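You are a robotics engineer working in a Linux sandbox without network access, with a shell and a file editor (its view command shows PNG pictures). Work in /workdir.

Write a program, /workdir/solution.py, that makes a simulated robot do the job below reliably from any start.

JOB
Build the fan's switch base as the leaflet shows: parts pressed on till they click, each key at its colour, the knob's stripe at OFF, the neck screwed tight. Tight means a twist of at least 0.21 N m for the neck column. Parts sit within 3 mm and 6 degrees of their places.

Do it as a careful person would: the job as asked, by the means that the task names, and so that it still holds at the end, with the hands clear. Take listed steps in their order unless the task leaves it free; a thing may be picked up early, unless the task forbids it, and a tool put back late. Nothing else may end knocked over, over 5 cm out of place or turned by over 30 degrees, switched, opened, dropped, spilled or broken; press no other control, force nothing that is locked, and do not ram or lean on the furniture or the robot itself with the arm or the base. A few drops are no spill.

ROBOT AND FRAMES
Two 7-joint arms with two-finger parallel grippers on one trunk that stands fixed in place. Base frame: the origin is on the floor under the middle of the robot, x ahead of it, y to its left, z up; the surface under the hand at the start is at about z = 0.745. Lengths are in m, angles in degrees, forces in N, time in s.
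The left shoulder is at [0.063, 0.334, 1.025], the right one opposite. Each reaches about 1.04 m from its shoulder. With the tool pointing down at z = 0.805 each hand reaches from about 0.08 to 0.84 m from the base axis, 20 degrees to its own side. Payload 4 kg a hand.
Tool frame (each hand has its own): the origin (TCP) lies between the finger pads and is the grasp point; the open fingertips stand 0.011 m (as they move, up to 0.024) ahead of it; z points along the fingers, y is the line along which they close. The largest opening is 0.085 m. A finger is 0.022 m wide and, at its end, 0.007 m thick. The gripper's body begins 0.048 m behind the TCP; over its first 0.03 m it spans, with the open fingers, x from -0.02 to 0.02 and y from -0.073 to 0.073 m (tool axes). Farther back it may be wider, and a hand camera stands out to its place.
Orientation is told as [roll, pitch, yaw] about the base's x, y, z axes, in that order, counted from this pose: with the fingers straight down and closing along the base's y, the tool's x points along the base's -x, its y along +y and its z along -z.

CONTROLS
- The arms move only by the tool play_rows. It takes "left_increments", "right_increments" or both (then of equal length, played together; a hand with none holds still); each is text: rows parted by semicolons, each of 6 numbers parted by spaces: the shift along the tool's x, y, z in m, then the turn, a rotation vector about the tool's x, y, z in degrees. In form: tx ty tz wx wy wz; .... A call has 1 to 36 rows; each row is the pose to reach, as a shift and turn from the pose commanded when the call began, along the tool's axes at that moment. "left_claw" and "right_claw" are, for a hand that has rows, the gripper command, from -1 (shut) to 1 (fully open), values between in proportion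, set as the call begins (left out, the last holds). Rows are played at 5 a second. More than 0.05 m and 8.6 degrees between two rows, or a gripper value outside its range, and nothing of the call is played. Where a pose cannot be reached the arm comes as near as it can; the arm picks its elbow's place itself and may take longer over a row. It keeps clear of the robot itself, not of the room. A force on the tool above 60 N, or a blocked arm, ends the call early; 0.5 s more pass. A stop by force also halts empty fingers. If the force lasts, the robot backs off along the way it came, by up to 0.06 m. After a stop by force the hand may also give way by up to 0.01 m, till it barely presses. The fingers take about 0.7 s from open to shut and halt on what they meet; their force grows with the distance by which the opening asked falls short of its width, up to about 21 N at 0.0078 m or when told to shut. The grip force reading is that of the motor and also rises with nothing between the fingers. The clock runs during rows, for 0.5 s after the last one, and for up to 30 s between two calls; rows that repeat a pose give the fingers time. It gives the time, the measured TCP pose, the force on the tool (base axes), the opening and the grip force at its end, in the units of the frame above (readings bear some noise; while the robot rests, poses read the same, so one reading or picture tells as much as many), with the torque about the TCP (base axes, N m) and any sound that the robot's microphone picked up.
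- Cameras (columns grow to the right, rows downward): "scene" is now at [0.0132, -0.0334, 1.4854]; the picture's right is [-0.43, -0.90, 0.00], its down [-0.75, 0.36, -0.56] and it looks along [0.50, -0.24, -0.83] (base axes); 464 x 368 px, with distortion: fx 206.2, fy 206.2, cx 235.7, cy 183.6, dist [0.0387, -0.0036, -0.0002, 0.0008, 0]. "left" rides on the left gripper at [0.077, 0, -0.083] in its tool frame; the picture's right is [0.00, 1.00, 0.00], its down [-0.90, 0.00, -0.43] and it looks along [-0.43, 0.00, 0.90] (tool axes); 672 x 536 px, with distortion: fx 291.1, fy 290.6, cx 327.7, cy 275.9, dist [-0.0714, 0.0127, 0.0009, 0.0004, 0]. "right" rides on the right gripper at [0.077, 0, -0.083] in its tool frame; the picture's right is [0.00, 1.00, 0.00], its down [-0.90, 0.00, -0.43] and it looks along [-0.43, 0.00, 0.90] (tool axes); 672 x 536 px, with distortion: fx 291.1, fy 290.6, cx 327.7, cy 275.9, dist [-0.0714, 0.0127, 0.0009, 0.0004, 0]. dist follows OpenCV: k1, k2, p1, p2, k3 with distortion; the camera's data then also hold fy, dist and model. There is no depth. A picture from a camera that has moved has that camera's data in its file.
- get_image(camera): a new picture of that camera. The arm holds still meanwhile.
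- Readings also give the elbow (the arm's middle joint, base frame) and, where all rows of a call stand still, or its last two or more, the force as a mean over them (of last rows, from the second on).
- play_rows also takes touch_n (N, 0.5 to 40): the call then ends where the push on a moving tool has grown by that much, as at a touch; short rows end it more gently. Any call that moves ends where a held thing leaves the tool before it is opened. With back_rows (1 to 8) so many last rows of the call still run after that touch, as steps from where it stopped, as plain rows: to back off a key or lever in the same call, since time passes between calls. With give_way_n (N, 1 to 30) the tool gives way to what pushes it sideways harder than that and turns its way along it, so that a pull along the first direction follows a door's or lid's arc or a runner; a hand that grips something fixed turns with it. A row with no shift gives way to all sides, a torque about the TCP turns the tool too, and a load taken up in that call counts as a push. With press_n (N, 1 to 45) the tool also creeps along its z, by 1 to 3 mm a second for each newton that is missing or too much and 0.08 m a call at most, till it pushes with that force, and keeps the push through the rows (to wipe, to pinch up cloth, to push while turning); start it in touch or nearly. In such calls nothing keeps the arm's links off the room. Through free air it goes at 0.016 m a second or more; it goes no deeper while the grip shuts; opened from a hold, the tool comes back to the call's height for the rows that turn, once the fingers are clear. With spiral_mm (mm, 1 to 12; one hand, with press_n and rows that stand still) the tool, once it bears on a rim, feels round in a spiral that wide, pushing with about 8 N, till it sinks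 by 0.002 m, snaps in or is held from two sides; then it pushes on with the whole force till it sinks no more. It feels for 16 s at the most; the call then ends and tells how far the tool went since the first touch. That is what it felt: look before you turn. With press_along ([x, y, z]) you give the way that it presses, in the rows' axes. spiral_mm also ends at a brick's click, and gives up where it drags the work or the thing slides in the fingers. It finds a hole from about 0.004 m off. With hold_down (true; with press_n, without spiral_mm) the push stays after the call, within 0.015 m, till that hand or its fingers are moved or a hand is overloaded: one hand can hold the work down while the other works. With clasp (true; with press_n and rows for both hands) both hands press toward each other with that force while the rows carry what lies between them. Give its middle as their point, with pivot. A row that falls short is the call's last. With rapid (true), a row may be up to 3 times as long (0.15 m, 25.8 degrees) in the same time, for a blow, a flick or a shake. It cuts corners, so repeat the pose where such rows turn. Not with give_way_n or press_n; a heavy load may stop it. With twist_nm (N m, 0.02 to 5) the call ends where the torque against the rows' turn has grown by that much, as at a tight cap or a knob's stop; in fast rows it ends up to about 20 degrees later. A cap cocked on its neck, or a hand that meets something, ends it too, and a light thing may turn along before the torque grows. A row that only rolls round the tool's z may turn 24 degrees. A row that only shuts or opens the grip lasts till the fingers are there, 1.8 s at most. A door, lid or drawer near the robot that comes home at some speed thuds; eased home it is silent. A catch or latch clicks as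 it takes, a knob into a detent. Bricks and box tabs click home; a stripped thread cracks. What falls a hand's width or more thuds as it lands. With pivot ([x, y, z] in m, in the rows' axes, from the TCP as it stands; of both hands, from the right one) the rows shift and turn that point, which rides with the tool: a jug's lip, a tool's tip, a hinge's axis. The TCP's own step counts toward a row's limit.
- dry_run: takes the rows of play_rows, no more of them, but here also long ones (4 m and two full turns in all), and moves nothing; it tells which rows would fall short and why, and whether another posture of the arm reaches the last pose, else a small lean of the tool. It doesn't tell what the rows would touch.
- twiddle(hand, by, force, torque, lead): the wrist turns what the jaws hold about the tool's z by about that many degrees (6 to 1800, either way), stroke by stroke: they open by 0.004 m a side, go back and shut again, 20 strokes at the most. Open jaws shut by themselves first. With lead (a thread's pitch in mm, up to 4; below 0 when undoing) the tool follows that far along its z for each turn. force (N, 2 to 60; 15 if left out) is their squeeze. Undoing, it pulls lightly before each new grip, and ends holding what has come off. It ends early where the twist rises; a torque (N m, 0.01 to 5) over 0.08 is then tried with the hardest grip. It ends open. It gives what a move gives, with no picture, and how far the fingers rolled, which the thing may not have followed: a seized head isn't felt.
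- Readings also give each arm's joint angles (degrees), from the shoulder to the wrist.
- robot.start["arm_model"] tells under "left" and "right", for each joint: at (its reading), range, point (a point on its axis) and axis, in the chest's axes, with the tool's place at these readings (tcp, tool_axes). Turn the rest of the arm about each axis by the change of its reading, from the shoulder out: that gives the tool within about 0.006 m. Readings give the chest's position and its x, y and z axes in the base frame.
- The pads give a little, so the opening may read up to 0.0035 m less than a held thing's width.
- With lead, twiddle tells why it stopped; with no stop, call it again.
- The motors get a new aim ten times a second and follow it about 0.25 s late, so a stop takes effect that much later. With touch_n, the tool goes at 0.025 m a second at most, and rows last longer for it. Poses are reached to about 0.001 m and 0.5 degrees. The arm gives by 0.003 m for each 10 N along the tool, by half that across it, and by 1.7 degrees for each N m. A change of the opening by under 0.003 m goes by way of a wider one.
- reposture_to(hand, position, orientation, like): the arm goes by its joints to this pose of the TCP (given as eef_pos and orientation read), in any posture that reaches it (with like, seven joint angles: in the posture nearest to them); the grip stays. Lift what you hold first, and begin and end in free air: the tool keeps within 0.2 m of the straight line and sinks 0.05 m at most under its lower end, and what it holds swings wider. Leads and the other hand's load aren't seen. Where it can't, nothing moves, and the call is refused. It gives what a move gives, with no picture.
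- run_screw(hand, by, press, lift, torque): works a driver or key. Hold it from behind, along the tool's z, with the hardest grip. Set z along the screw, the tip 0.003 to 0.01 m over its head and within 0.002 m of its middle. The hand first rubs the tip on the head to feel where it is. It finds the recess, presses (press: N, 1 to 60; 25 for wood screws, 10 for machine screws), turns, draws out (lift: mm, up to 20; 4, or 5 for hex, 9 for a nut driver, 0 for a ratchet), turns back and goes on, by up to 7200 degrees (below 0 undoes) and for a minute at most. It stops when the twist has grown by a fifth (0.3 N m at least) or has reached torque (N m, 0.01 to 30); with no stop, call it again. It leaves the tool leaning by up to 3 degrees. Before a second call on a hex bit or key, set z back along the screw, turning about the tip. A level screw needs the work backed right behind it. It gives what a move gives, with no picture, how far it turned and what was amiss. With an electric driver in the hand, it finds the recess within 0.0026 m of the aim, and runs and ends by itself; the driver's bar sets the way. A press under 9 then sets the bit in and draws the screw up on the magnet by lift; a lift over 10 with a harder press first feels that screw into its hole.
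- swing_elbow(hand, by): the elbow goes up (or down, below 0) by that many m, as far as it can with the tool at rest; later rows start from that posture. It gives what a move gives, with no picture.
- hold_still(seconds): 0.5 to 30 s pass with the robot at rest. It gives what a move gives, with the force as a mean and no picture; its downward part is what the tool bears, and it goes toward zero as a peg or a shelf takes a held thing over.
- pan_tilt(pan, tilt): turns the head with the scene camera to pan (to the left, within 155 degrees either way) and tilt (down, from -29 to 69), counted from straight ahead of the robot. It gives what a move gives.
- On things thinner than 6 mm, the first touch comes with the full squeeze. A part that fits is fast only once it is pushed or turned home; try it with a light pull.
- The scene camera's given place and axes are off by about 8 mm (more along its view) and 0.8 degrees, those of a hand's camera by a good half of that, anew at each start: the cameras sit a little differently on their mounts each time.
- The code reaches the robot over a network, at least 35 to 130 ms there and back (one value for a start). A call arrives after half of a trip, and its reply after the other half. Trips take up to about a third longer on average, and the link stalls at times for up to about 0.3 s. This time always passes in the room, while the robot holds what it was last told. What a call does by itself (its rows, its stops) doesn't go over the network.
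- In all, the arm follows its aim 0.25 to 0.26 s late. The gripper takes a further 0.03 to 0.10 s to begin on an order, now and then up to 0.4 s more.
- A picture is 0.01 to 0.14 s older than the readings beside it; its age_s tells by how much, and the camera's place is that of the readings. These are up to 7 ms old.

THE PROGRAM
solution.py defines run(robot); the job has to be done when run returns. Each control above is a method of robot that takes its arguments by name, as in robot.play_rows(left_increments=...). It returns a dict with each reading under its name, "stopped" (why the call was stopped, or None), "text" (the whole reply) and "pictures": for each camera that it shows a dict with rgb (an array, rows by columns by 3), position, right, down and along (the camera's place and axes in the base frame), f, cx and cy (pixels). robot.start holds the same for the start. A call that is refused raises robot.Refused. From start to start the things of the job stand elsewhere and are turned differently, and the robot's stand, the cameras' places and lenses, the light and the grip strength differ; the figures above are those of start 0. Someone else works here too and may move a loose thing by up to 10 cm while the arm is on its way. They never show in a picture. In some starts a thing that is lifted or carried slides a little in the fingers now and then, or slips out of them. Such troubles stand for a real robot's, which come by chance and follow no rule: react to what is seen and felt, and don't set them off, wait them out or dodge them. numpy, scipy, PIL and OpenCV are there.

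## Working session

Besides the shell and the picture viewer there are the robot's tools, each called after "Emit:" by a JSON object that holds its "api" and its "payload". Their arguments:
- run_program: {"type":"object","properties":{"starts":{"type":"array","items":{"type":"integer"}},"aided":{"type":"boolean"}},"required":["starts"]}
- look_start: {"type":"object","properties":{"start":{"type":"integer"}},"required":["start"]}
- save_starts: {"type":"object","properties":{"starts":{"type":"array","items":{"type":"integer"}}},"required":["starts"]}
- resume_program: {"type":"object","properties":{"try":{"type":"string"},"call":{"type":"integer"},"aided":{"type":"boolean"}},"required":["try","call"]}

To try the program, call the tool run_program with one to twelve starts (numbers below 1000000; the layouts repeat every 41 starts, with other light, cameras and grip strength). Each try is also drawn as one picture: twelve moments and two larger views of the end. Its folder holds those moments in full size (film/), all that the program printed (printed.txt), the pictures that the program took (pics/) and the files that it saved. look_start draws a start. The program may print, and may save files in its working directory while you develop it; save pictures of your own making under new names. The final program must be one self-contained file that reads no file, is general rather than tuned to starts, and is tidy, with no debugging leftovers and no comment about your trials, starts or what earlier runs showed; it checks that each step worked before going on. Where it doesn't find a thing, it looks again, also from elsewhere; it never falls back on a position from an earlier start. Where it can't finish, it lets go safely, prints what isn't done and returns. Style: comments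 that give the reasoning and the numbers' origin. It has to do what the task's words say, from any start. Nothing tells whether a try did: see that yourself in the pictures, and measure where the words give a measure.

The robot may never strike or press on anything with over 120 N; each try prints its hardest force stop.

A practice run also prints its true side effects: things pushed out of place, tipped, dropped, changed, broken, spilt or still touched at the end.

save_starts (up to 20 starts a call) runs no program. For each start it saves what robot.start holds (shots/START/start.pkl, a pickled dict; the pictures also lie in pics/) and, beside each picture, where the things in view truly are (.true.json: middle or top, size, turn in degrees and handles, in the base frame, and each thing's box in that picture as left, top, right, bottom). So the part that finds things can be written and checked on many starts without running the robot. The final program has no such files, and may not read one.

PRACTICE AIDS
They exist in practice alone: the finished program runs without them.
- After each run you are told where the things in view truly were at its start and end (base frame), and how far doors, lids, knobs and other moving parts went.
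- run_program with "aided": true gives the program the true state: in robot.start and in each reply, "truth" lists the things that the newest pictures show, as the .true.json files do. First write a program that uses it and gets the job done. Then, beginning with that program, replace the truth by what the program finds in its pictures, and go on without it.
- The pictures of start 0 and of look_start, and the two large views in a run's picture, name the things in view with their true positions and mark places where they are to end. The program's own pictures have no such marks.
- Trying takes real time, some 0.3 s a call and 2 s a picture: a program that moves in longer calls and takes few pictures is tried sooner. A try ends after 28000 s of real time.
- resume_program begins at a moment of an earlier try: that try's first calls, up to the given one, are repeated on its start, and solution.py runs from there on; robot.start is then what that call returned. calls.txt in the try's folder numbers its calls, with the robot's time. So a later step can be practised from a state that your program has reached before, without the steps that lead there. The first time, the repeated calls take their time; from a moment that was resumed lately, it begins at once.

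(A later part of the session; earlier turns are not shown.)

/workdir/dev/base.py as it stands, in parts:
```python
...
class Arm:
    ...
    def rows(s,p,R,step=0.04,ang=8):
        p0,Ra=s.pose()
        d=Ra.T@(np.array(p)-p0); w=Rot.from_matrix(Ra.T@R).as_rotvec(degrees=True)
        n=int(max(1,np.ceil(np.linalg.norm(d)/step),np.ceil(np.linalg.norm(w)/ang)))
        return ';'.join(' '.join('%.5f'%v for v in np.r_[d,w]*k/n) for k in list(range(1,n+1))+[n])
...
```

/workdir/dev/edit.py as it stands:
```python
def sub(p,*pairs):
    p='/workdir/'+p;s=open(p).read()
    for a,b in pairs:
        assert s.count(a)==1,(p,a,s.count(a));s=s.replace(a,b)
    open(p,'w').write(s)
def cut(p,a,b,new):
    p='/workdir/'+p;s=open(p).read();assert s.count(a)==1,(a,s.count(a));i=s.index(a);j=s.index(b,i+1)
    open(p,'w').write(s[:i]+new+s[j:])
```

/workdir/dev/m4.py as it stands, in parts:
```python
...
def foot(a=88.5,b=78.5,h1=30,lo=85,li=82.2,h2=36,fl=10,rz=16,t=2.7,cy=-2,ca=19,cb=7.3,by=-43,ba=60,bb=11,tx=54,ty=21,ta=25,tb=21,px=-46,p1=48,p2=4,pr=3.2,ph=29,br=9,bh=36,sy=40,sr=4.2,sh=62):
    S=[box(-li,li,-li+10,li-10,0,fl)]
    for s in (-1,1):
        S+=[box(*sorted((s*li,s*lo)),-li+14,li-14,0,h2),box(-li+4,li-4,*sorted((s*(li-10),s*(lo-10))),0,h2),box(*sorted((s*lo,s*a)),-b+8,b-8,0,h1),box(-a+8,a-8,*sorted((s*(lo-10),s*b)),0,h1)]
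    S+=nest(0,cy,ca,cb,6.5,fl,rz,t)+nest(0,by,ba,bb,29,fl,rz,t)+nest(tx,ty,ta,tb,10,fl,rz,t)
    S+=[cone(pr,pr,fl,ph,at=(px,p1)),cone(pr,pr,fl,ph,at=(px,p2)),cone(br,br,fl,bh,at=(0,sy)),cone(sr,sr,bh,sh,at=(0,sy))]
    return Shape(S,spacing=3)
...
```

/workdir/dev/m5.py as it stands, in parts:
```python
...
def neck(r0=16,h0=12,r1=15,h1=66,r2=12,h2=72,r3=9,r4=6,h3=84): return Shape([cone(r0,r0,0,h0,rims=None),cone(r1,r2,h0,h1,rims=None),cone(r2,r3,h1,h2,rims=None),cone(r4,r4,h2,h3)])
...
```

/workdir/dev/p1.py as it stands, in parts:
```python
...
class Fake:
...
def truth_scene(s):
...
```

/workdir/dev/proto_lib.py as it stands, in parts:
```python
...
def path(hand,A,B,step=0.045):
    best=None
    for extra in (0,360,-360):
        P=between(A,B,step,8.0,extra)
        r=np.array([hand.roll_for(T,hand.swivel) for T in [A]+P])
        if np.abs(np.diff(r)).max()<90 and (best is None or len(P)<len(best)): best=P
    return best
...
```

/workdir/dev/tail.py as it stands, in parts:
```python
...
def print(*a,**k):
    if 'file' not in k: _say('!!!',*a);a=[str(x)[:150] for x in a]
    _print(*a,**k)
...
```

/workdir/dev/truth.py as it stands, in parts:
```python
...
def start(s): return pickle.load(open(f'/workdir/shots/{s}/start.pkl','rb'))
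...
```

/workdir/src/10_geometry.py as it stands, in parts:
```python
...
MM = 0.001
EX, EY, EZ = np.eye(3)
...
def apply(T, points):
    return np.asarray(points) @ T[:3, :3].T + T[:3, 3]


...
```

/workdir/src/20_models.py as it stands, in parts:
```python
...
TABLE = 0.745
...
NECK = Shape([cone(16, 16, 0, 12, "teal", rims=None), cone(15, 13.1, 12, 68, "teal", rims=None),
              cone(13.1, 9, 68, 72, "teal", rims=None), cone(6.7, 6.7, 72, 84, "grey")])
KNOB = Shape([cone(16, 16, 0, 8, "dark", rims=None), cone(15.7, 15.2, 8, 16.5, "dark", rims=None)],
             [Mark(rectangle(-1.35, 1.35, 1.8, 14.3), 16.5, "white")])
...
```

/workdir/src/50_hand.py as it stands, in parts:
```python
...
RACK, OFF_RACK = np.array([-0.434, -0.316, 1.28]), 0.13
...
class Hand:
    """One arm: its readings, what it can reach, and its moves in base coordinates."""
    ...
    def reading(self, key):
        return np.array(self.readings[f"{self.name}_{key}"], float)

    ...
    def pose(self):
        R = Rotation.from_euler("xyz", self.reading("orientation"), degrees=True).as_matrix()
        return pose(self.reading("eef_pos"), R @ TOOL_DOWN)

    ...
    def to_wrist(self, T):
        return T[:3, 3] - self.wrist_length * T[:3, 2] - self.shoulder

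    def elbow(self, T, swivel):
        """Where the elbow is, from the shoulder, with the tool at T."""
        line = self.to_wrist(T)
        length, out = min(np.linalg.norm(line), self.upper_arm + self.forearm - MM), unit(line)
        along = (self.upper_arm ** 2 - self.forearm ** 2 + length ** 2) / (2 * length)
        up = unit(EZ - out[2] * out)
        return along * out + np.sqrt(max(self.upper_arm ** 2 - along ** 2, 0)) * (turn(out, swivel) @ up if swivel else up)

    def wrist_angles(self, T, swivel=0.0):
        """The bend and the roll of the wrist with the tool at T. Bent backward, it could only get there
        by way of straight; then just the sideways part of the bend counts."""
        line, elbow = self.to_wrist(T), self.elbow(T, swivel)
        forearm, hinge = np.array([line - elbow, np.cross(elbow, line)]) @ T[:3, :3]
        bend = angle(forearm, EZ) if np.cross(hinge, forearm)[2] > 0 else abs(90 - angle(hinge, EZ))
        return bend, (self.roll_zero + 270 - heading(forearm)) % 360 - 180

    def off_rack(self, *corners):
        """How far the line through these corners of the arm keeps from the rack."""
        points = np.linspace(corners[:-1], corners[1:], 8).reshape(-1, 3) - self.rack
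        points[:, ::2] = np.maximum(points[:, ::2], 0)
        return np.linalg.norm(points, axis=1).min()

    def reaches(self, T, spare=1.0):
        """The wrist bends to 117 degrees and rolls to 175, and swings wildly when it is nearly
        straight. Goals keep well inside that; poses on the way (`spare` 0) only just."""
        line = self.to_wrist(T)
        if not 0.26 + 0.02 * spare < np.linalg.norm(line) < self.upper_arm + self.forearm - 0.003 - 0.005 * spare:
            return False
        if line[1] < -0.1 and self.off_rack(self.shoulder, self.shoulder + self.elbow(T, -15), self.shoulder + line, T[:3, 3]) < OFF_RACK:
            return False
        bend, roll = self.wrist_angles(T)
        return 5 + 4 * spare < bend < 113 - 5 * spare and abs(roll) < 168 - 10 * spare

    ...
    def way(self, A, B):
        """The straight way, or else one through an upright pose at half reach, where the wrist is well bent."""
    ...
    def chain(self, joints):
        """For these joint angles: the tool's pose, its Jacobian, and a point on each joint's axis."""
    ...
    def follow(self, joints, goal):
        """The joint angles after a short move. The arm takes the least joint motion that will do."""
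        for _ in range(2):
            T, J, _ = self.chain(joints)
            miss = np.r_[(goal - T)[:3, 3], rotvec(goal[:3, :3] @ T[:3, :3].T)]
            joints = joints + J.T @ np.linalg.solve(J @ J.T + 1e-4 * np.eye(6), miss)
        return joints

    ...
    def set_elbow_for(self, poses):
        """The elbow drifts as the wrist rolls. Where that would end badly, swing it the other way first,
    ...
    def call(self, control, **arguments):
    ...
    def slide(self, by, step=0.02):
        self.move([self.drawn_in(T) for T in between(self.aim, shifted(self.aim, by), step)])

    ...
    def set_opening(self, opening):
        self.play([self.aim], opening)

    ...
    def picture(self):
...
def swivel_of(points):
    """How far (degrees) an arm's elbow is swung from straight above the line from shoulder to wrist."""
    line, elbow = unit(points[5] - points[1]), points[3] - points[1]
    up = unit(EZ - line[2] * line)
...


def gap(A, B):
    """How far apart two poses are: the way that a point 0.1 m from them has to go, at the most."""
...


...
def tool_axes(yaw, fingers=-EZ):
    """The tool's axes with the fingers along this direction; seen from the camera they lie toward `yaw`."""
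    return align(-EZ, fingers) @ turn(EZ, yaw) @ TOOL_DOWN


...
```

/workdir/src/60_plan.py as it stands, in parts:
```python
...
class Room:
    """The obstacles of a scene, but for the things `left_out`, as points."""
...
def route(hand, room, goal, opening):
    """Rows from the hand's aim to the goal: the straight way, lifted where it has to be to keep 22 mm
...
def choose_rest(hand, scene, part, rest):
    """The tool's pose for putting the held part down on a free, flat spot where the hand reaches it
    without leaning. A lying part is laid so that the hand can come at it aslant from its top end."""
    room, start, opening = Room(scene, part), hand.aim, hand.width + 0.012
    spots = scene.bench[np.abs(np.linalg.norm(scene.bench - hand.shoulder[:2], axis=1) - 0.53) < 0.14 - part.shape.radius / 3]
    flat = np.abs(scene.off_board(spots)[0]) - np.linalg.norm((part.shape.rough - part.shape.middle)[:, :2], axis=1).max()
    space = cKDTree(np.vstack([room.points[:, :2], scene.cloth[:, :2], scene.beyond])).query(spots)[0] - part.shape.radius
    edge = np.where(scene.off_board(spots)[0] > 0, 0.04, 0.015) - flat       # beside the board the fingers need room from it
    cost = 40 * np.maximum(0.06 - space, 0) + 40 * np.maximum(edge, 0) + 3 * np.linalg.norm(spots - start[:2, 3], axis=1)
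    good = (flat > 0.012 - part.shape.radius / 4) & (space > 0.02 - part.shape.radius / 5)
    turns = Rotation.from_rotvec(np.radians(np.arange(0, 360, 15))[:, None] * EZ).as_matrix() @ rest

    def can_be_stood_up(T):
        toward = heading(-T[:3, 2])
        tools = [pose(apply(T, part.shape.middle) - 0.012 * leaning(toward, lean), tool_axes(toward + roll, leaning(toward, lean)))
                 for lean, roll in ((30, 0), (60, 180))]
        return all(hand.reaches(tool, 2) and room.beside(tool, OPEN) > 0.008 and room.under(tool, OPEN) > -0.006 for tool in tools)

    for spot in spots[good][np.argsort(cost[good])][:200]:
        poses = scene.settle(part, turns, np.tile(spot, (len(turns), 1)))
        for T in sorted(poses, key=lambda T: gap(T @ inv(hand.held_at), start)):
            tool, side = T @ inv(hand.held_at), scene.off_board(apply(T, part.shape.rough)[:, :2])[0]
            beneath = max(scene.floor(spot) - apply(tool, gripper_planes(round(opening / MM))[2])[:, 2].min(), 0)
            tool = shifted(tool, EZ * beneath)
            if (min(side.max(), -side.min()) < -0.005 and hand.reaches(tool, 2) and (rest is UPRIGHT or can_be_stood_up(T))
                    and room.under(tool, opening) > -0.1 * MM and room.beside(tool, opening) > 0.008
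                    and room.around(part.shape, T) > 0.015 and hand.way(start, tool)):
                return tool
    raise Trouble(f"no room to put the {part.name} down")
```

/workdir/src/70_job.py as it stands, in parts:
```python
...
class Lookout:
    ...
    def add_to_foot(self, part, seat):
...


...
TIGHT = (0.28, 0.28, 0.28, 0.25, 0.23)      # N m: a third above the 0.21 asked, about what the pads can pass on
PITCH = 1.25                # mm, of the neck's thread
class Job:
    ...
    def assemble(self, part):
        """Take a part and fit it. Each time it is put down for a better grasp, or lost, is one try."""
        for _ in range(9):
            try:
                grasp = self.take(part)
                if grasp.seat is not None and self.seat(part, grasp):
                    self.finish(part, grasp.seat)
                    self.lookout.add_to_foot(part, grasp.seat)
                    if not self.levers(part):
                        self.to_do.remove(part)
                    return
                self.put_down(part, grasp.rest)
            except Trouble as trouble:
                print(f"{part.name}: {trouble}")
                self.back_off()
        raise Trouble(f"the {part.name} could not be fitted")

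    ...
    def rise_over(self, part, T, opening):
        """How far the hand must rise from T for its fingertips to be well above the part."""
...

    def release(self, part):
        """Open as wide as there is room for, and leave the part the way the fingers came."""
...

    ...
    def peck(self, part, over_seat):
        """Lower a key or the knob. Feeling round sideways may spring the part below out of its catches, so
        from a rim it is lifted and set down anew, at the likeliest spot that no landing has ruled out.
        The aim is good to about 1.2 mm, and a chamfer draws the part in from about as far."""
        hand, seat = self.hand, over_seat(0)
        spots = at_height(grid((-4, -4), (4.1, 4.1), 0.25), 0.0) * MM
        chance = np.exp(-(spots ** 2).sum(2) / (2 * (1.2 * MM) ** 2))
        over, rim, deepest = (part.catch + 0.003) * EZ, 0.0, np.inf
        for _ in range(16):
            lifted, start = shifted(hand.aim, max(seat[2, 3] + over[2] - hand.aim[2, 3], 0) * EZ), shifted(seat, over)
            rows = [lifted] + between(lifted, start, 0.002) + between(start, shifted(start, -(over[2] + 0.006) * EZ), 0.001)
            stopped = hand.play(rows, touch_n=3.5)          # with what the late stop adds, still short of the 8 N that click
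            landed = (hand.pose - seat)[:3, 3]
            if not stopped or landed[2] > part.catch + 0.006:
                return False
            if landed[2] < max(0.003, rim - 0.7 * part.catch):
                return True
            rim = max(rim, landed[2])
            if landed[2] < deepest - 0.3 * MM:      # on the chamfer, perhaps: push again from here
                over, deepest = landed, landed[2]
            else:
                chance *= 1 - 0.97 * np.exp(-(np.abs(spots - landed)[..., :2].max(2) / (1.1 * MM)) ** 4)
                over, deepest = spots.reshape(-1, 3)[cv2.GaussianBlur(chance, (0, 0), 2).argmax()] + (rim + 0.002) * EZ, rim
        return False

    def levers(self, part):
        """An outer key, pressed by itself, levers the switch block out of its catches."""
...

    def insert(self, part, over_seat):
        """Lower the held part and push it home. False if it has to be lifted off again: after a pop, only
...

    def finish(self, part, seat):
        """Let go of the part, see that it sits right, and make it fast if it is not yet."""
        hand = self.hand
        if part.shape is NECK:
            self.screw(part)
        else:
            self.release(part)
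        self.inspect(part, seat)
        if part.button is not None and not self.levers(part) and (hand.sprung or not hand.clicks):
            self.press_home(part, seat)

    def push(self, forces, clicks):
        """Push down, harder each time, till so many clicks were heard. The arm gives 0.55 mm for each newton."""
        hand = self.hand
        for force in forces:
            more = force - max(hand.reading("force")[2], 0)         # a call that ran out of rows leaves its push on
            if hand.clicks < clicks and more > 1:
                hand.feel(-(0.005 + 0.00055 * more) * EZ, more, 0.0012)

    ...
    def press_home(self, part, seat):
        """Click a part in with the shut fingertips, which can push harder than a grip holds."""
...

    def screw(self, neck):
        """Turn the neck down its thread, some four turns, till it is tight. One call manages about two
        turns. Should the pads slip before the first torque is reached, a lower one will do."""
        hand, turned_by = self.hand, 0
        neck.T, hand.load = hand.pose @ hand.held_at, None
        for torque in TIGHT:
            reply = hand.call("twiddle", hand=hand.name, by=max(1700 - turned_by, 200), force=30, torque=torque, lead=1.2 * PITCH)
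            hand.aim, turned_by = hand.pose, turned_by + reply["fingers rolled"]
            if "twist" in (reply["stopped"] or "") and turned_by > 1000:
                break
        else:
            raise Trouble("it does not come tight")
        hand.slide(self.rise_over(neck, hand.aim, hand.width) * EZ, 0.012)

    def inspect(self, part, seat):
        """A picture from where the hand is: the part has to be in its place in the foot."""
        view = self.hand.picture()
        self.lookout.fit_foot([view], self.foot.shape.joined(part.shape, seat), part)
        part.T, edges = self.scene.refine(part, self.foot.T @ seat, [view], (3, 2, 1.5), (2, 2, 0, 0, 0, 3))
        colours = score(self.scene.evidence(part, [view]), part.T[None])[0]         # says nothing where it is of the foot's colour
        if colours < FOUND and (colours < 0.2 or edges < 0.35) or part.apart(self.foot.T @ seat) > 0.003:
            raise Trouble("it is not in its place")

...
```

```bash
cd /workdir; dev/L 029_start67 0 999 200 | sed "s/{'touch_n': 3.5}//; s/w=27.*rk=0...//"
```

```text
180 0 >> offset 0 0
181 453 x18  p=[568.5 -236.3 830.6] F=[0.4 -0.2 0.2]  TOUCH row 15 
181 453 peck True off [0.4 0.1 1. ]
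182 455 x7 p=[567.9 -236.5 847.6] F=[-0.1 -0.2 0.2]  
182 455 >> offset 1.5 0
183 458 x22  p=[569.8 -236.7 836.3] F=[0.4 -0.4 0.4]  TOUCH row 12 
184 460 x15  p=[570. -236.5 836.3] F=[0.3 -0.2 1. ]  TOUCH row 7 
185 463 x17  p=[568.1 -236.6 830.7] F=[-1.7 0.6 1.4]  TOUCH row 13 
185 463 peck True off [-1.5 -0.2 1.1]
186 465 x7 p=[568.5 -236.4 848.1] F=[0. 0.6 0.1]  
186 465 >> offset 0 -1.5
187 468 x22  p=[567.9 -237.8 836.4] F=[0.6 0. 0.5]  TOUCH row 12 
188 470 x15  p=[568.2 -237.5 836.4] F=[0.3 0.6 1. ]  TOUCH row 5 
189 472 x17  p=[568.8 -238.8 836.4] F=[-0.4 0.5 0.9]  TOUCH row 7 
190 474 x17  p=[567.6 -238.3 836.4] F=[0.3 0.9 0.4]  TOUCH row 8 
191 476 x18  p=[569.6 -236.7 836.3] F=[-0.4 -0.7 0. ]  TOUCH row 9 
192 478 x18  p=[567.6 -236.7 835.1] F=[0.7 1.1 -0.5]  TOUCH row 10 
193 481 x14  p=[567.8 -236.7 830.8] F=[1. -0.4 0.9]  TOUCH row 10 
193 481 peck True off [-0.3 1.2 1.2]
194 483 x7 p=[567. -237.4 847.5] F=[-0.5 0.2 0.1]  
194 483 >> offset -1.5 1.5
195 486 x22  p=[566.9 -234.9 835.9] F=[0.3 0.1 0.3]  TOUCH row 13 
196 488 x15  p=[567. -234.9 835.9] F=[-0.6 -0.3 1.8]  TOUCH row 6 
197 490 x17  p=[565.4 -235.1 836.1] F=[0.8 0.6 0.3]  TOUCH row 7 
198 492 x17  p=[566.4 -234. 836.3] F=[0. 0. 0.3]  TOUCH row 6 
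199 495 x18  p=[567.4 -236.3 830.8] F=[1.4 0. 0.3]  TOUCH row 14 
199 495 peck True off [0.8 -1.4 1.2]
200 497 x7 p=[566.4 -236.6 847.3] F=[0.1 0.3 -0.2]  
200 497 >> offset 2 1
201 500 x22  p=[570.5 -235.6 836.5] F=[0. 0.3 1.7]  TOUCH row 13 
202 502 x15  p=[570.6 -235.5 836.5] F=[0.3 0.4 0.9]  TOUCH row 6 
203 504 x17  p=[568.9 -235.5 835.6] F=[-0.4 0.1 1.9]  TOUCH row 9 
204 506 x14  p=[568.9 -235.6 835.5] F=[-1.2 -0.2 0.3]  TOUCH row 6 
205 508 x18  p=[570.4 -233.8 836.1] F=[0.2 1.2 -0.1]  TOUCH row 9 
206 510 x15  p=[570.4 -233.7 836.1] F=[0.1 0.3 2. ]  TOUCH row 6 
207 512 x18  p=[570.7 -236.6 836.4] F=[0.3 -0.5 0.9]  TOUCH row 9 
208 515 x18  p=[569. -234. 835.9] F=[-0.8 -0.1 0.2]  TOUCH row 9 
209 516 x15  p=[569.1 -233.9 835.9] F=[-0.7 0.8 1.1]  TOUCH row 6 
210 519 x18  p=[572.2 -235.5 836.1] F=[0.1 -0.7 0.6]  TOUCH row 9 
211 521 x15  p=[572.4 -235.4 836.1] F=[-0.4 -0.5 0.8]  TOUCH row 7 
212 523 x18  p=[569.3 -237.6 836.2] F=[0.7 1. 1.3]  TOUCH row 9 
213 526 x19  p=[571.6 -234. 836.5] F=[0. 0.7 0.6]  TOUCH row 10 
214 529 x19  p=[567.6 -236. 830.7] F=[0.7 -1.6 0.7]  TOUCH row 15 
214 529 peck True off [-2.5 -0.6 1.1]
215 531 x7 p=[567.4 -235. 848. ] F=[-0.2 0.1 0. ]  
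215 531 >> offset -2 -1
216 534 x22  p=[566.6 -237.2 836.2] F=[0.1 -1.4 0.3]  TOUCH row 13 
217 536 x15  p=[566.9 -237.1 836.1] F=[-0.4 -0.8 2. ]  TOUCH row 6 
218 538 x17  p=[565.2 -237.6 836.4] F=[-0.8 -0.7 1.3]  TOUCH row 8 
219 540 x17  p=[566.9 -238.4 836.3] F=[0.6 0.6 -0.9]  TOUCH row 7 
220 542 x18  p=[565. -235.9 835.9] F=[0.2 -0.4 0.7]  TOUCH row 8 
221 544 x15  p=[565.1 -236.1 835.9] F=[0.3 0. 0.9]  TOUCH row 7 
222 547 x18  p=[565.2 -238.7 836.3] F=[0.5 0.8 0.7]  TOUCH row 9 
223 550 x18  p=[567.9 -236.2 830.7] F=[1. -0.5 1.7]  TOUCH row 14 
223 550 peck True off [1.8 1.2 1.1]
224 552 x7 p=[566.7 -235.3 847.4] F=[0.4 -0.3 -0.2]  
224 552 >> offset 0 2.3
225 555 x22  p=[568. -234.2 836. ] F=[0.5 0.3 1.2]  TOUCH row 13 
226 557 x15  p=[568.1 -234.1 835.9] F=[-0.1 0.7 0.6]  TOUCH row 6 
227 560 x17  p=[568. -236.1 830.5] F=[-1.3 -0.1 1.1]  TOUCH row 13 
227 560 peck True off [-0.1 -2. 0.9]
228 562 x7 p=[567.8 -235.3 847.7] F=[0.4 -0.6 0.6]  
228 562 >> offset 1 -1
229 565 x22  p=[569.4 -237. 836.3] F=[-0.2 -0.3 0.4]  TOUCH row 14 
230 567 x15  p=[569.3 -236.9 836.3] F=[-0.4 0.3 0.6]  TOUCH row 6 
231 570 x17  p=[568.8 -238.3 836.3] F=[-0.2 -0.5 0.8]  TOUCH row 8 
232 573 x17  p=[568.1 -236.7 830.4] F=[0.5 0.3 1.4]  TOUCH row 13 
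232 573 peck True off [-1. 0.7 0.8]
233 575 x7 p=[567.3 -237. 847.3] F=[1.5 0.5 0.5]  
234 575 [('key switch', [0.571, -0.28, 0.785], 0), ('speed key', [0.567, -0.237, 0.823], 2), ('speed key', [0.568, -0.265, 0.805], 0), ('speed key', [0.568, -0.294, 0.805], 0), ('speed key', [0.507, -
234 575 !!! Not fitted: red key, blue key, knob, lens.
```

```bash
cd /workdir/dev; python - <<'EOF'
from edit import *
sub('src/70_job.py',
('''                chance *= 1 - 0.97 * np.exp(-(np.abs(spots - landed)[..., :2].max(2) / (1.1 * MM)) ** 4)
''','''                ruled_out = max(1.1 * MM - (rim - landed[2]), 0.4 * MM)
                chance *= 1 - 0.97 * np.exp(-(np.abs(spots - landed)[..., :2].max(2) / ruled_out) ** 4)
'''),
('''                    self.finish(part, grasp.seat)
                    self.lookout.add_to_foot(part, grasp.seat)
                    if not self.levers(part):
                        self.to_do.remove(part)
                    return''','''                    if self.finish(part, grasp.seat):
                        self.to_do.remove(part)
                    self.lookout.add_to_foot(part, grasp.seat)
                    return'''))
cut('src/70_job.py','    def finish(self','    def push(self','''    def finish(self, part, seat):
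        """Let go of the part and see that it is in: by its click, or else in a picture. Says whether it is done with."""
        hand = self.hand
        if part.shape is NECK:
            return self.screw(part)
        self.release(part)
        clicked = hand.clicks and not hand.sprung and not self.levers(part)
        if not clicked or part.shape is KNOB:
            self.inspect(part, seat)
        if not clicked and part.button is not None and not self.levers(part):
            self.press_home(part, seat)
        return not self.levers(part)

''')
cut('src/70_job.py','    def screw(self','    def inspect(self','''    def screw(self, neck):
        """Turn the neck down its thread, some four turns, and say whether it came tight. One call manages
        about two turns. Should the pads slip before the first torque is reached, a lower one will do."""
        hand, turned_by, tight = self.hand, 0, False
        neck.T, hand.load = hand.pose @ hand.held_at, None
        for torque in TIGHT:
            reply = hand.call("twiddle", hand=hand.name, by=max(1700 - turned_by, 200), force=30, torque=torque, lead=1.2 * PITCH)
            turned_by += reply["fingers rolled"]
            if "twist" in (reply["stopped"] or ""):
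                if tight := turned_by > 900:
                    break
                hand.call("twiddle", hand=hand.name, by=-60, force=30)      # too soon: ease a crossed thread
        hand.aim = hand.pose
        hand.set_opening(0.045)
        hand.slide(self.rise_over(neck, hand.aim, hand.width) * EZ, 0.012)
        return tight

''')
EOF
cat pall.sh; cat p1.py
```

```text
cd /workdir/dev; export OMP_NUM_THREADS=1; python p1.py $(seq 0 2 40) > /tmp/a.txt 2>&1 & python p1.py $(seq 1 2 39) > /tmp/b.txt 2>&1; wait; cat /tmp/a.txt /tmp/b.txt | sort -n
# offline planner test on true layouts
from lib import *
NAME={'iron ballast weight':'weight','top panel':'panel','capacitor':'capacitor','key switch block':'switch block','clockwork timer':'timer','neck column':'neck','timer knob':'knob','lamp lens':'lens'}
class Fake:
    def __init__(s,st): s.start=st
def truth_scene(s):
    L=things(s)
    for r in glob.glob(f'/workdir/runs/017_start{s}'): L=alltruth(r.split('/')[-1])
    inside,keys,outside=make_parts();foot=Thing('foot',FOOT);leaf=Thing('leaflet',LEAFLET);S=Scene(foot,[leaf]+inside+keys+outside)
    f=[t for t in L if t['name'] in('desk fan foot','switch parts board')]
    if not f: return None
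    foot.T=pose(f[0]['centre'][:2]+[0.754],turn(EZ,-90));S.board=shifted(foot.T,[0,0,-0.009])
    lf=[t for t in L if 'leaflet' in t['name']]
    c,yaw=(np.array(lf[0]['centre']),lf[0]['yaw']) if lf else (foot.T[:3,3]+[0.26,0,0],-90)
    R=turn(EZ,yaw);leaf.T=pose(np.r_[(c-R@LEAFLET.middle)[:2],TABLE],R)
    ks=list(keys)
    for t in L:
        p=ks.pop(0) if t['name']=='speed key' and ks else next((p for p in inside+outside if p.name==NAME.get(t['name'])),None)
        if p is None: continue
        if t['tilt']>60:
            best=None
            for rest in ON_SIDES:
                for yaw in range(0,360,5):
                    R=turn(EZ,yaw)@rest;hgt=np.ptp(p.shape.corners@R[2])
                    e=abs(hgt-np.ptp(t['foot_top_z']))*1000+(abs((heading(R[:,0])-t['yaw']+180)%360-180)/20 if abs(R[2,0])<0.5 else 2)
                    if p.name=='neck': e=abs(heading(R[:,2])-(60 if t['centre'][1]>0.1 else 60+37*s))
                    if best is None or e<best[0]: best=(e,R)
            R=best[1]
        else: R=turn(EZ,t['yaw'])
        p.T=S.settle(p,R[None],np.array([t['centre'][:2]]))[0]
    for k,x in zip(keys,(-14.5,14.5,-43.5,43.5)): k.seat[0]=x*MM
    G=grid((0.33,-0.8),(1.0,0.2),0.02).reshape(-1,2);S.bench=G;S.beyond=np.vstack([grid((0.28,-0.9),(0.3,0.3),0.01).reshape(-1,2),grid((0.3,-0.65),(0.38,-0.48),0.01).reshape(-1,2)])
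    C=grid((0.4,0),(1.0,0.4),0.01).reshape(-1,2);d=np.maximum(0.105-np.linalg.norm(C-[0.561,0.25],axis=1),0.12-np.linalg.norm(C-[0.85,0.214],axis=1))
    S.cloth=at_height(C,TABLE+np.minimum(0.005+1.2*d,0.11))[d>0]
    return S,foot,inside+keys+outside
if __name__=='__main__':
  for s in map(int,sys.argv[1:]):
    st=start(s);h=Hand(Fake(st),'right',dict(st));h.aim=pose([0.55,-0.3,0.95],tool_axes(180));r=truth_scene(s)
    if r is None: print(s,'no foot');continue
    S,foot,parts=r;out=[];t0=time.time();n=0;ns=0
    for p in parts:
        if p.T is None: p.T=foot.T@p.seats()[0];continue
        try:
            for k in range(4):
                V=viewpoint(h,S,p.middle,p.shape.radius,leaning(heading(p.middle-h.shoulder),15),[p]);n+=len(route(h,Room(S),V,0.06));h.aim=V
                g=choose_grasp(h,S,p,foot.T);T=g.at(p.T);hov=shifted(T,g.way_up(p.T)*0.035);hov=h.drawn_in(hov);n+=len(route(h,Room(S),hov,g.opening));h.aim=hov
                rm=room_to_take(Room(S,p),p,g,g.opening);lean=angle(g.tool[:3,2],-EZ)
                h.readings['right_width']=g.grip.width;h.load=p;h.held_at=inv(g.tool)
                if (g.seat is None and (lean>31 or g.rest is not UPRIGHT or k)) or rm<0.005 or g.cost>(8.5 if g.seat is None else 3): out.append(f"{p.name}:{('S' if g.rest is UPRIGHT else 'L') if g.seat is None else 'd'}{lean:.0f}/r{rm*1000:.0f}/o{(g.opening-g.grip.width)*1000:.0f}/c{g.cost:.1f}")
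                Q=foot.T@g.seat if g.seat is not None else choose_rest(h,S,p,g.rest)@h.held_at
                B=shifted(Q@g.tool,EZ*(p.catch+0.008));n+=len(route(h,Room(S,p),B,g.grip.width));h.aim=h.drawn_in(shifted(B,EZ*0.03));p.T=Q if g.seat is not None else S.settle(p,Q[None,:3,:3],apply(Q,p.shape.middle)[None,:2])[0];h.load=None
                if g.seat is not None: break
                ns+=1
            else: out.append(f'{p.name} LOOP!')
        except Trouble as e:
            out.append(f'{p.name} FAIL({e})');p.T=foot.T@p.seats()[0];h.load=None;h.aim=pose([0.55,-0.3,0.95],tool_axes(180))
    print(s,'%.0fs'%(time.time()-t0),n,ns,*out,flush=True)
```

```bash
cd /workdir/dev; python - <<'EOF'
from edit import *
sub('dev/p1.py',
("h.aim=pose([0.55,-0.3,0.95],tool_axes(180));r=truth_scene(s)","r=truth_scene(s)"),
("    S,foot,parts=r;","""    S,foot,parts=r;h.rack=RACK+foot.T[:3,3]*[1,1,0];St=dict(rep=0,rk=1,stop=99,sw=0,miss=0)
    def call(c,like=None,**k): h.readings['right_joint angles']=like;St['rep']+=1
    h.call=call
    def travel(rows):
        a=h.aim;h.set_elbow_for(rows);h.aim=rows[-1];q=np.radians(h.reading('joint angles'))
        for T in rows:
            q=h.follow(q,T);TT,_,P=h.chain(q);St['rk']=min(St['rk'],h.off_rack(*P[1::2],T[:3,3]));St['stop']=min(St['stop'],np.degrees(np.minimum(q-h.limits[:,0],h.limits[:,1]-q).min()));St['miss']=max(St['miss'],gap(TT,T))
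        St['sw']=max(St['sw'],abs(swivel_of(P)));h.readings['right_joint angles']=np.degrees(q);return len(rows)
    travel(h.way(h.aim,pose([0.55,-0.3,0.95],tool_axes(180))));"""),
("n+=len(route(h,Room(S),V,0.06))","n+=travel(route(h,Room(S),V,0.06))"),
("n+=len(route(h,Room(S),hov,g.opening));h.aim=hov","n+=travel(route(h,Room(S),hov,g.opening));travel([T,hov])"),
("n+=len(route(h,Room(S,p),B,g.grip.width))","n+=travel(route(h,Room(S,p),B,g.grip.width))"),
(";h.aim=pose([0.55,-0.3,0.95],tool_axes(180))\n","\n"),
("n,ns,*out","n,ns,'rep%d rk%.2f stop%.0f sw%.0f miss%.0f'%(St['rep'],St['rk'],St['stop'],St['sw'],St['miss']*1000),*out"),
("(-14.5,14.5,-43.5,43.5)","(-43.5,43.5,-14.5,14.5)"))
EOF
time bash pall.sh 2>&1 | cut -c1-260
```

```text
0 10s 486 3 rep9 rk0.13 stop15 sw32 miss1
1 10s 548 3 rep22 rk0.14 stop-145 sw31 miss2 timer:S45/r20/o16/c7.2 neck:S64/r30/o16/c6.7
2 9s 474 6 rep10 rk0.13 stop13 sw63 miss6 panel:S15/r30/o16/c6.3 panel:S15/r30/o16/c6.2 panel:S15/r30/o16/c6.2 panel LOOP!
3 10s 385 3 rep6 rk0.13 stop14 sw23 miss2
4 6s 411 4 rep3 rk0.13 stop9 sw26 miss29
5 no foot
6 10s 540 6 rep24 rk0.13 stop-168 sw60 miss9 weight:S45/r30/o16/c7.4 panel:S15/r30/o16/c6.3 panel:S15/r30/o16/c6.2 panel:S15/r30/o16/c6.1 panel LOOP!
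7 9s 509 5 rep9 rk0.16 stop7 sw27 miss3 timer:S45/r10/o16/c7.6 neck:L90/r12/o16/c14.4 neck:S64/r30/o16/c6.7
8 8s 484 7 rep6 rk0.13 stop16 sw25 miss1 panel:S15/r30/o16/c6.2 panel:S15/r30/o16/c6.2 panel:S15/r30/o16/c6.5 panel LOOP! lens:S60/r6/o16/c8.7
9 9s 549 8 rep8 rk0.14 stop12 sw26 miss2 timer:S64/r5/o25/c10.6 panel:S15/r30/o16/c6.2 panel:S15/r30/o16/c6.2 panel:S15/r30/o16/c6.2 panel LOOP!
10 no foot
11 11s 518 5 rep10 rk0.15 stop7 sw23 miss92 neck:L90/r8/o16/c14.7 neck:S60/r30/o16/c6.6 red key:S45/r17/o10/c11.4 white key:S30/r30/o16/c8.7
12 8s 464 7 rep13 rk0.13 stop10 sw27 miss6 capacitor:S45/r18/o16/c7.7 timer:d0/r15/o16/c3.8 panel:S15/r30/o16/c6.2 panel:S15/r30/o16/c6.2 panel:S15/r30/o16/c6.2 panel LOOP!
13 7s 375 2 rep2 rk0.16 stop12 sw21 miss4 capacitor:d0/r4/o6/c1.6
14 no foot
15 7s 392 2 rep5 rk0.18 stop15 sw22 miss1 neck:S60/r16/o16/c6.7
16 9s 487 4 rep20 rk0.14 stop14 sw46 miss4 weight:S30/r5/o16/c7.6 capacitor:L64/r6/o10/c17.4 capacitor:S30/r30/o16/c10.2
17 7s 392 2 rep10 rk0.14 stop12 sw25 miss1 timer:S45/r30/o16/c7.4 blue key:d0/r4/o10/c0.5
18 no foot
19 11s 466 5 rep8 rk0.13 stop12 sw35 miss2
20 7s 463 6 rep10 rk0.13 stop14 sw26 miss5 capacitor:d0/r30/o16/c3.3 switch block:S64/r23/o10/c10.1 panel:S30/r30/o16/c8.7 panel:S30/r30/o16/c7.2 panel:S30/r30/o16/c7.2 panel:S30/r30/o16/c7.3 panel LOOP!
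21 no foot
22 7s 411 1 rep7 rk0.13 stop14 sw23 miss2 capacitor:S45/r10/o45/c10.1 timer:d0/r4/o10/c3.5 yellow key FAIL(the arm has no way to there) blue key:d0/r30/o16/c4.1
23 8s 429 4 rep4 rk0.13 stop15 sw26 miss2 capacitor:S45/r5/o16/c8.9 panel FAIL(the arm has no way to there)
24 7s 395 2 rep5 rk0.14 stop17 sw24 miss3
25 9s 478 4 rep9 rk0.14 stop18 sw26 miss0 switch block:S52/r30/o10/c10.5 neck:L105/r30/o16/c14.6 neck:S64/r30/o16/c6.7
26 12s 461 3 rep4 rk0.13 stop18 sw24 miss0 lens:L90/r30/o16/c14.3 lens:S30/r30/o16/c11.0
27 9s 528 8 rep15 rk0.14 stop10 sw25 miss3 weight:S60/r17/o15/c7.4 panel:S15/r30/o16/c6.2 panel:S15/r30/o16/c6.2 panel:S15/r30/o16/c6.2 panel LOOP!
28 no foot
29 7s 397 2 rep7 rk0.13 stop13 sw25 miss8
30 9s 534 4 rep13 rk0.13 stop14 sw26 miss4 capacitor:S45/r8/o10/c12.3 timer:S60/r4/o16/c8.0
31 8s 449 3 rep9 rk0.13 stop12 sw26 miss0 red key:S64/r30/o16/c10.4
32 9s 461 9 rep3 rk0.13 stop13 sw24 miss2 yellow key:S8/r30/o16/c6.1 yellow key:S8/r30/o16/c6.1 yellow key:S8/r30/o16/c6.1 yellow key LOOP!
33 7s 389 1 rep4 rk0.15 stop16 sw23 miss0
34 7s 370 3 rep1 rk0.13 stop15 sw24 miss2
35 8s 445 3 rep7 rk0.14 stop13 sw33 miss4 knob:d0/r3/o10/c1.1
36 8s 487 7 rep17 rk0.13 stop3 sw26 miss3 switch block:S52/r13/o10/c10.5 panel:S15/r30/o16/c6.2 panel:S15/r30/o16/c6.2 panel:S15/r30/o16/c6.2 panel LOOP! neck:S60/r14/o16/c6.6
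37 7s 433 2 rep7 rk0.14 stop11 sw45 miss2
38 7s 439 2 rep6 rk0.14 stop11 sw25 miss1
39 6s 375 1 rep3 rk0.15 stop17 sw25 miss0
40 no foot
real	2m31.891s
user	4m46.719s
sys	0m0.444s
```

```bash
cd /workdir/dev; cat > /tmp/d1.py <<'EOF'
import sys;sys.path.insert(0,'/workdir/dev')
from p1 import *
for s in (2,6,8,20,32,0):
    st=start(s);h=Hand(Fake(st),'right',dict(st));S,foot,parts=truth_scene(s);h.rack=RACK+foot.T[:3,3]*[1,1,0]
    p=parts[4];print(s,foot.T[:3,3],h.shoulder,h.upper_arm,h.forearm,h.wrist_length,h.roll_zero)
    for yaw in (0,90,180,270):
        T=pose(apply(foot.T,[0,0.04,0.04+0.024+0.034]),tool_axes(yaw));print('  ',yaw,h.reaches(T),np.linalg.norm(h.to_wrist(T)),h.wrist_angles(T),h.off_rack(h.shoulder,h.shoulder+h.elbow(T,-15),h.shoulder+h.to_wrist(T),T[:3,3]))
EOF
python /tmp/d1.py
```

```text
2 [ 0.71 -0.28  0.75] [ 0.06 -0.34  1.02] 0.4207934172488919 0.31439834605162925 0.3095000161550883 268.7685402389259
   0 False 0.7096692433492846 (np.float64(83.52319814807295), np.float64(-176.6768883321081)) 0.2607000000000001
   90 True 0.7096692433492846 (np.float64(83.52319814807295), np.float64(93.32311166798195)) 0.2607000000000001
   180 True 0.7096692433492846 (np.float64(83.52319814807295), np.float64(3.323111668071988)) 0.2607000000000001
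   270 True 0.7096692433492846 (np.float64(83.52319814807295), np.float64(-86.67688833183809)) 0.2607000000000001
6 [ 0.71 -0.28  0.75] [ 0.06 -0.33  1.02] 0.42080213162890145 0.3144498132275254 0.3095001453957889 268.8484018804289
   0 False 0.7052685382704973 (np.float64(82.10036377301721), np.float64(-176.6359921132721)) 0.2615252400000001
   90 True 0.7052685382704973 (np.float64(82.10036377301721), np.float64(93.36400788681794)) 0.2615252400000001
   180 True 0.7052685382704973 (np.float64(82.10036377301721), np.float64(3.3640078869079844)) 0.2615252400000001
   270 True 0.7052685382704973 (np.float64(82.10036377301721), np.float64(-86.63599211300203)) 0.2615252400000001
8 [ 0.71 -0.33  0.75] [ 0.06 -0.34  1.02] 0.42075714635429873 0.3144270586870538 0.30950008077544655 268.8249194922506
   0 False 0.7071244511333857 (np.float64(82.70902357986017), np.float64(179.2606683326104)) 0.31072364
   90 True 0.7071244511333857 (np.float64(82.70902357986017), np.float64(89.26066833270045)) 0.31072364
   180 True 0.7071244511333857 (np.float64(82.70902357986017), np.float64(-0.7393316672095125)) 0.31072364
   270 True 0.7071244511333857 (np.float64(82.70902357986017), np.float64(-90.73933166711953)) 0.31072364
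20 [ 0.71 -0.28  0.75] [ 0.06 -0.34  1.02] 0.42077355225596197 0.31440449282825716 0.309500468497297 268.7359626052636
   0 False 0.7064101290095022 (np.float64(82.48483646494839), np.float64(-176.70610455598677)) 0.26092480000000007
   90 True 0.7064101290095022 (np.float64(82.48483646494839), np.float64(93.29389544410321)) 0.26092480000000007
   180 True 0.7064101290095022 (np.float64(82.48483646494839), np.float64(3.2938954441932538)) 0.26092480000000007
   270 True 0.7064101290095022 (np.float64(82.48483646494839), np.float64(-86.7061045557167)) 0.26092480000000007
32 [ 0.71 -0.28  0.75] [ 0.06 -0.34  1.02] 0.42082995378180954 0.3144225182775559 0.3095002746363885 268.88400778275184
   0 False 0.7085612092281396 (np.float64(83.16308499487815), np.float64(-176.54535189682838)) 0.2606000000000001
   90 True 0.7085612092281396 (np.float64(83.16308499487815), np.float64(93.45464810326166)) 0.2606000000000001
   180 True 0.7085612092281396 (np.float64(83.16308499487815), np.float64(3.4546481033515875)) 0.2606000000000001
   270 True 0.7085612092281396 (np.float64(83.16308499487815), np.float64(-86.54535189655837)) 0.2606000000000001
0 [ 0.61 -0.28  0.75] [ 0.06 -0.34  1.02] 0.42081612631587195 0.31448196416627267 0.3095000807754468 268.78283913386997
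   0 False 0.6106537697022801 (np.float64(63.04927083237079), np.float64(-175.86872132161653)) 0.26052412000000014
   90 True 0.6106537697022801 (np.float64(63.04927083237077), np.float64(94.13127867847345)) 0.26052412000000014
   180 True 0.6106537697022801 (np.float64(63.04927083237079), np.float64(4.13127867856349)) 0.26052412000000014
   270 True 0.6106537697022801 (np.float64(63.04927083237079), np.float64(-85.86872132134653)) 0.26052412000000014
```

```bash
cd /workdir/dev; python - <<'EOF'
from edit import *
sub('src/50_hand.py',
('''        if line[1] < -0.1 and self.off_rack(self.shoulder, self.shoulder + self.elbow(T, -15), self.shoulder + line, T[:3, 3]) < OFF_RACK:
            return False
''','''        corners = self.shoulder, self.shoulder + self.elbow(T), self.shoulder + line, T[:3, 3]
        if line[1] < -0.1 and self.off_rack(*corners) < OFF_RACK + 0.02 * (spare - 1):
            return False
'''),('def elbow(self, T, swivel):','def elbow(self, T, swivel=0.0):'))
sub('src/60_plan.py',
('''    for spot in spots[good][np.argsort(cost[good])][:200]:
''','''    spots = (spot for spot in spots[good][np.argsort(cost[good])] if hand.reaches(pose(np.r_[spot, TABLE + 0.05], tool_axes(180)), 4))
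    for spot in itertools.islice(spots, 200):
'''))
sub('dev/p1.py',("        St['sw']=max","""        if St['stop']<0 and not St.get('told'): St['told']=1;print('   limit',p.name,np.degrees(q),h.reading('joint angles'),[tuple(round(x) for x in h.wrist_angles(T)) for T in rows])
        St['sw']=max"""))
EOF
time bash pall.sh 2>&1 | cut -c1-560
```

```text
   limit timer [  21.97   58.91   17.99   53.35  163.63  -69.8  -186.68] [  6.78  48.84 -14.03  67.78 198.56 -50.89 -54.89] [(50, -127), (51, -119), (52, -111), (53, -103), (54, -95), (55, -88), (56, -80), (57, -72), (58, -64), (59, -56), (60, -49), (62, -41), (63, -33), (65, -25), (66, -17), (67, -9), (69, -1), (70, 6), (70, 14), (69, 14), (68, 14)]
   limit weight [  46.51   42.96    2.64   88.37 -182.4   -48.74  196.98] [  71.07   38.64   37.58  100.39 -223.94  -40.35   79.6 ] [(32, 124), (33, 116), (34, 109), (35, 101), (36, 93), (37, 85), (38, 78), (39, 70), (40, 62), (41, 55), (42, 47), (43, 39), (43, 31), (44, 23), (45, 16), (46, 8), (47, 0), (48, -8), (48, -12), (49, -16)]
0 8s 440 3 rep1 rk0.15 stop15 sw25 miss1
1 9s 548 3 rep20 rk0.14 stop-145 sw32 miss2 timer:S45/r20/o16/c7.2 neck:S64/r30/o16/c6.7
2 7s 431 3 rep4 rk0.13 stop13 sw26 miss4
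3 9s 382 3 rep6 rk0.14 stop14 sw23 miss2
4 7s 415 4 rep1 rk0.14 stop9 sw26 miss29
5 no foot
6 11s 513 4 rep15 rk0.13 stop-137 sw25 miss7 weight:S45/r30/o16/c7.4
7 12s 514 5 rep9 rk0.19 stop6 sw29 miss6 timer:S45/r10/o16/c7.6 neck:L90/r12/o16/c14.4 neck:S64/r30/o16/c6.7
8 8s 469 4 rep6 rk0.14 stop16 sw25 miss2 lens:S60/r6/o16/c8.7
9 10s 549 6 rep6 rk0.14 stop12 sw26 miss2 timer:S64/r5/o25/c10.6 knob:d0/r5/o16/c0.9
10 no foot
11 12s 534 5 rep6 rk0.19 stop8 sw24 miss1 neck:L90/r8/o16/c14.7 neck:S60/r30/o16/c6.6 red key:S45/r17/o10/c11.4 white key:S30/r30/o16/c8.7
12 8s 442 4 rep7 rk0.14 stop10 sw23 miss4 capacitor:S45/r18/o16/c7.7 timer:d0/r15/o16/c3.8
13 7s 375 2 rep2 rk0.16 stop12 sw21 miss4 capacitor:d0/r4/o6/c1.6
14 no foot
15 7s 392 2 rep5 rk0.18 stop15 sw22 miss1 neck:S60/r16/o16/c6.7
16 10s 482 5 rep5 rk0.15 stop14 sw23 miss4 weight:S30/r5/o16/c7.6 capacitor:L64/r6/o10/c17.4 capacitor:S30/r30/o16/c10.2 red key:S30/r30/o16/c9.6
17 7s 391 2 rep8 rk0.15 stop12 sw25 miss1 timer:S45/r30/o16/c7.4 blue key:d0/r4/o10/c0.5
18 no foot
19 8s 471 5 rep2 rk0.13 stop12 sw25 miss2
20 8s 454 3 rep3 rk0.14 stop13 sw26 miss5 capacitor:d0/r30/o16/c3.3 switch block:S64/r23/o10/c10.1 panel:S30/r30/o16/c8.6
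21 no foot
22 9s 458 2 rep7 rk0.13 stop4 sw23 miss3 capacitor:S45/r10/o45/c10.1 timer:d0/r4/o10/c3.5 yellow key:S20/r30/o45/c10.1 blue key:d0/r30/o16/c4.1
23 9s 464 4 rep4 rk0.17 stop16 sw26 miss3 capacitor:S45/r5/o16/c8.9
24 7s 401 2 rep4 rk0.15 stop17 sw25 miss3
25 11s 481 4 rep7 rk0.14 stop18 sw26 miss0 switch block:S52/r30/o10/c10.5 neck:L105/r30/o16/c14.6 neck:S64/r30/o16/c6.7
26 15s 464 3 rep4 rk0.15 stop18 sw25 miss0 lens:L90/r30/o16/c14.3 lens:S30/r30/o16/c11.0
27 10s 536 5 rep8 rk0.15 stop10 sw25 miss3 weight:S60/r17/o15/c7.4
28 no foot
29 8s 397 2 rep7 rk0.13 stop13 sw25 miss8
30 11s 562 5 rep11 rk0.14 stop13 sw26 miss3 capacitor:S45/r8/o10/c12.3 timer:S60/r4/o16/c8.0
31 9s 459 4 rep7 rk0.13 stop12 sw26 miss0 red key:S64/r30/o16/c10.3
32 9s 465 6 rep4 rk0.13 stop13 sw24 miss2 yellow key:S45/r30/o16/c9.0
33 8s 398 2 rep1 rk0.18 stop16 sw23 miss0
34 8s 398 4 rep1 rk0.14 stop15 sw24 miss3
35 9s 449 3 rep3 rk0.15 stop13 sw23 miss4 knob:d0/r3/o10/c1.1
36 10s 493 4 rep11 rk0.15 stop3 sw26 miss2 switch block:S52/r13/o10/c10.5 neck:S60/r14/o16/c6.6
37 9s 454 3 rep2 rk0.14 stop15 sw26 miss2
38 8s 415 2 rep1 rk0.14 stop11 sw25 miss1 yellow key:S30/r30/o16/c9.3
39 7s 375 1 rep2 rk0.14 stop17 sw25 miss0
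40 no foot
real	2m43.720s
user	5m5.478s
sys	0m0.271s
```

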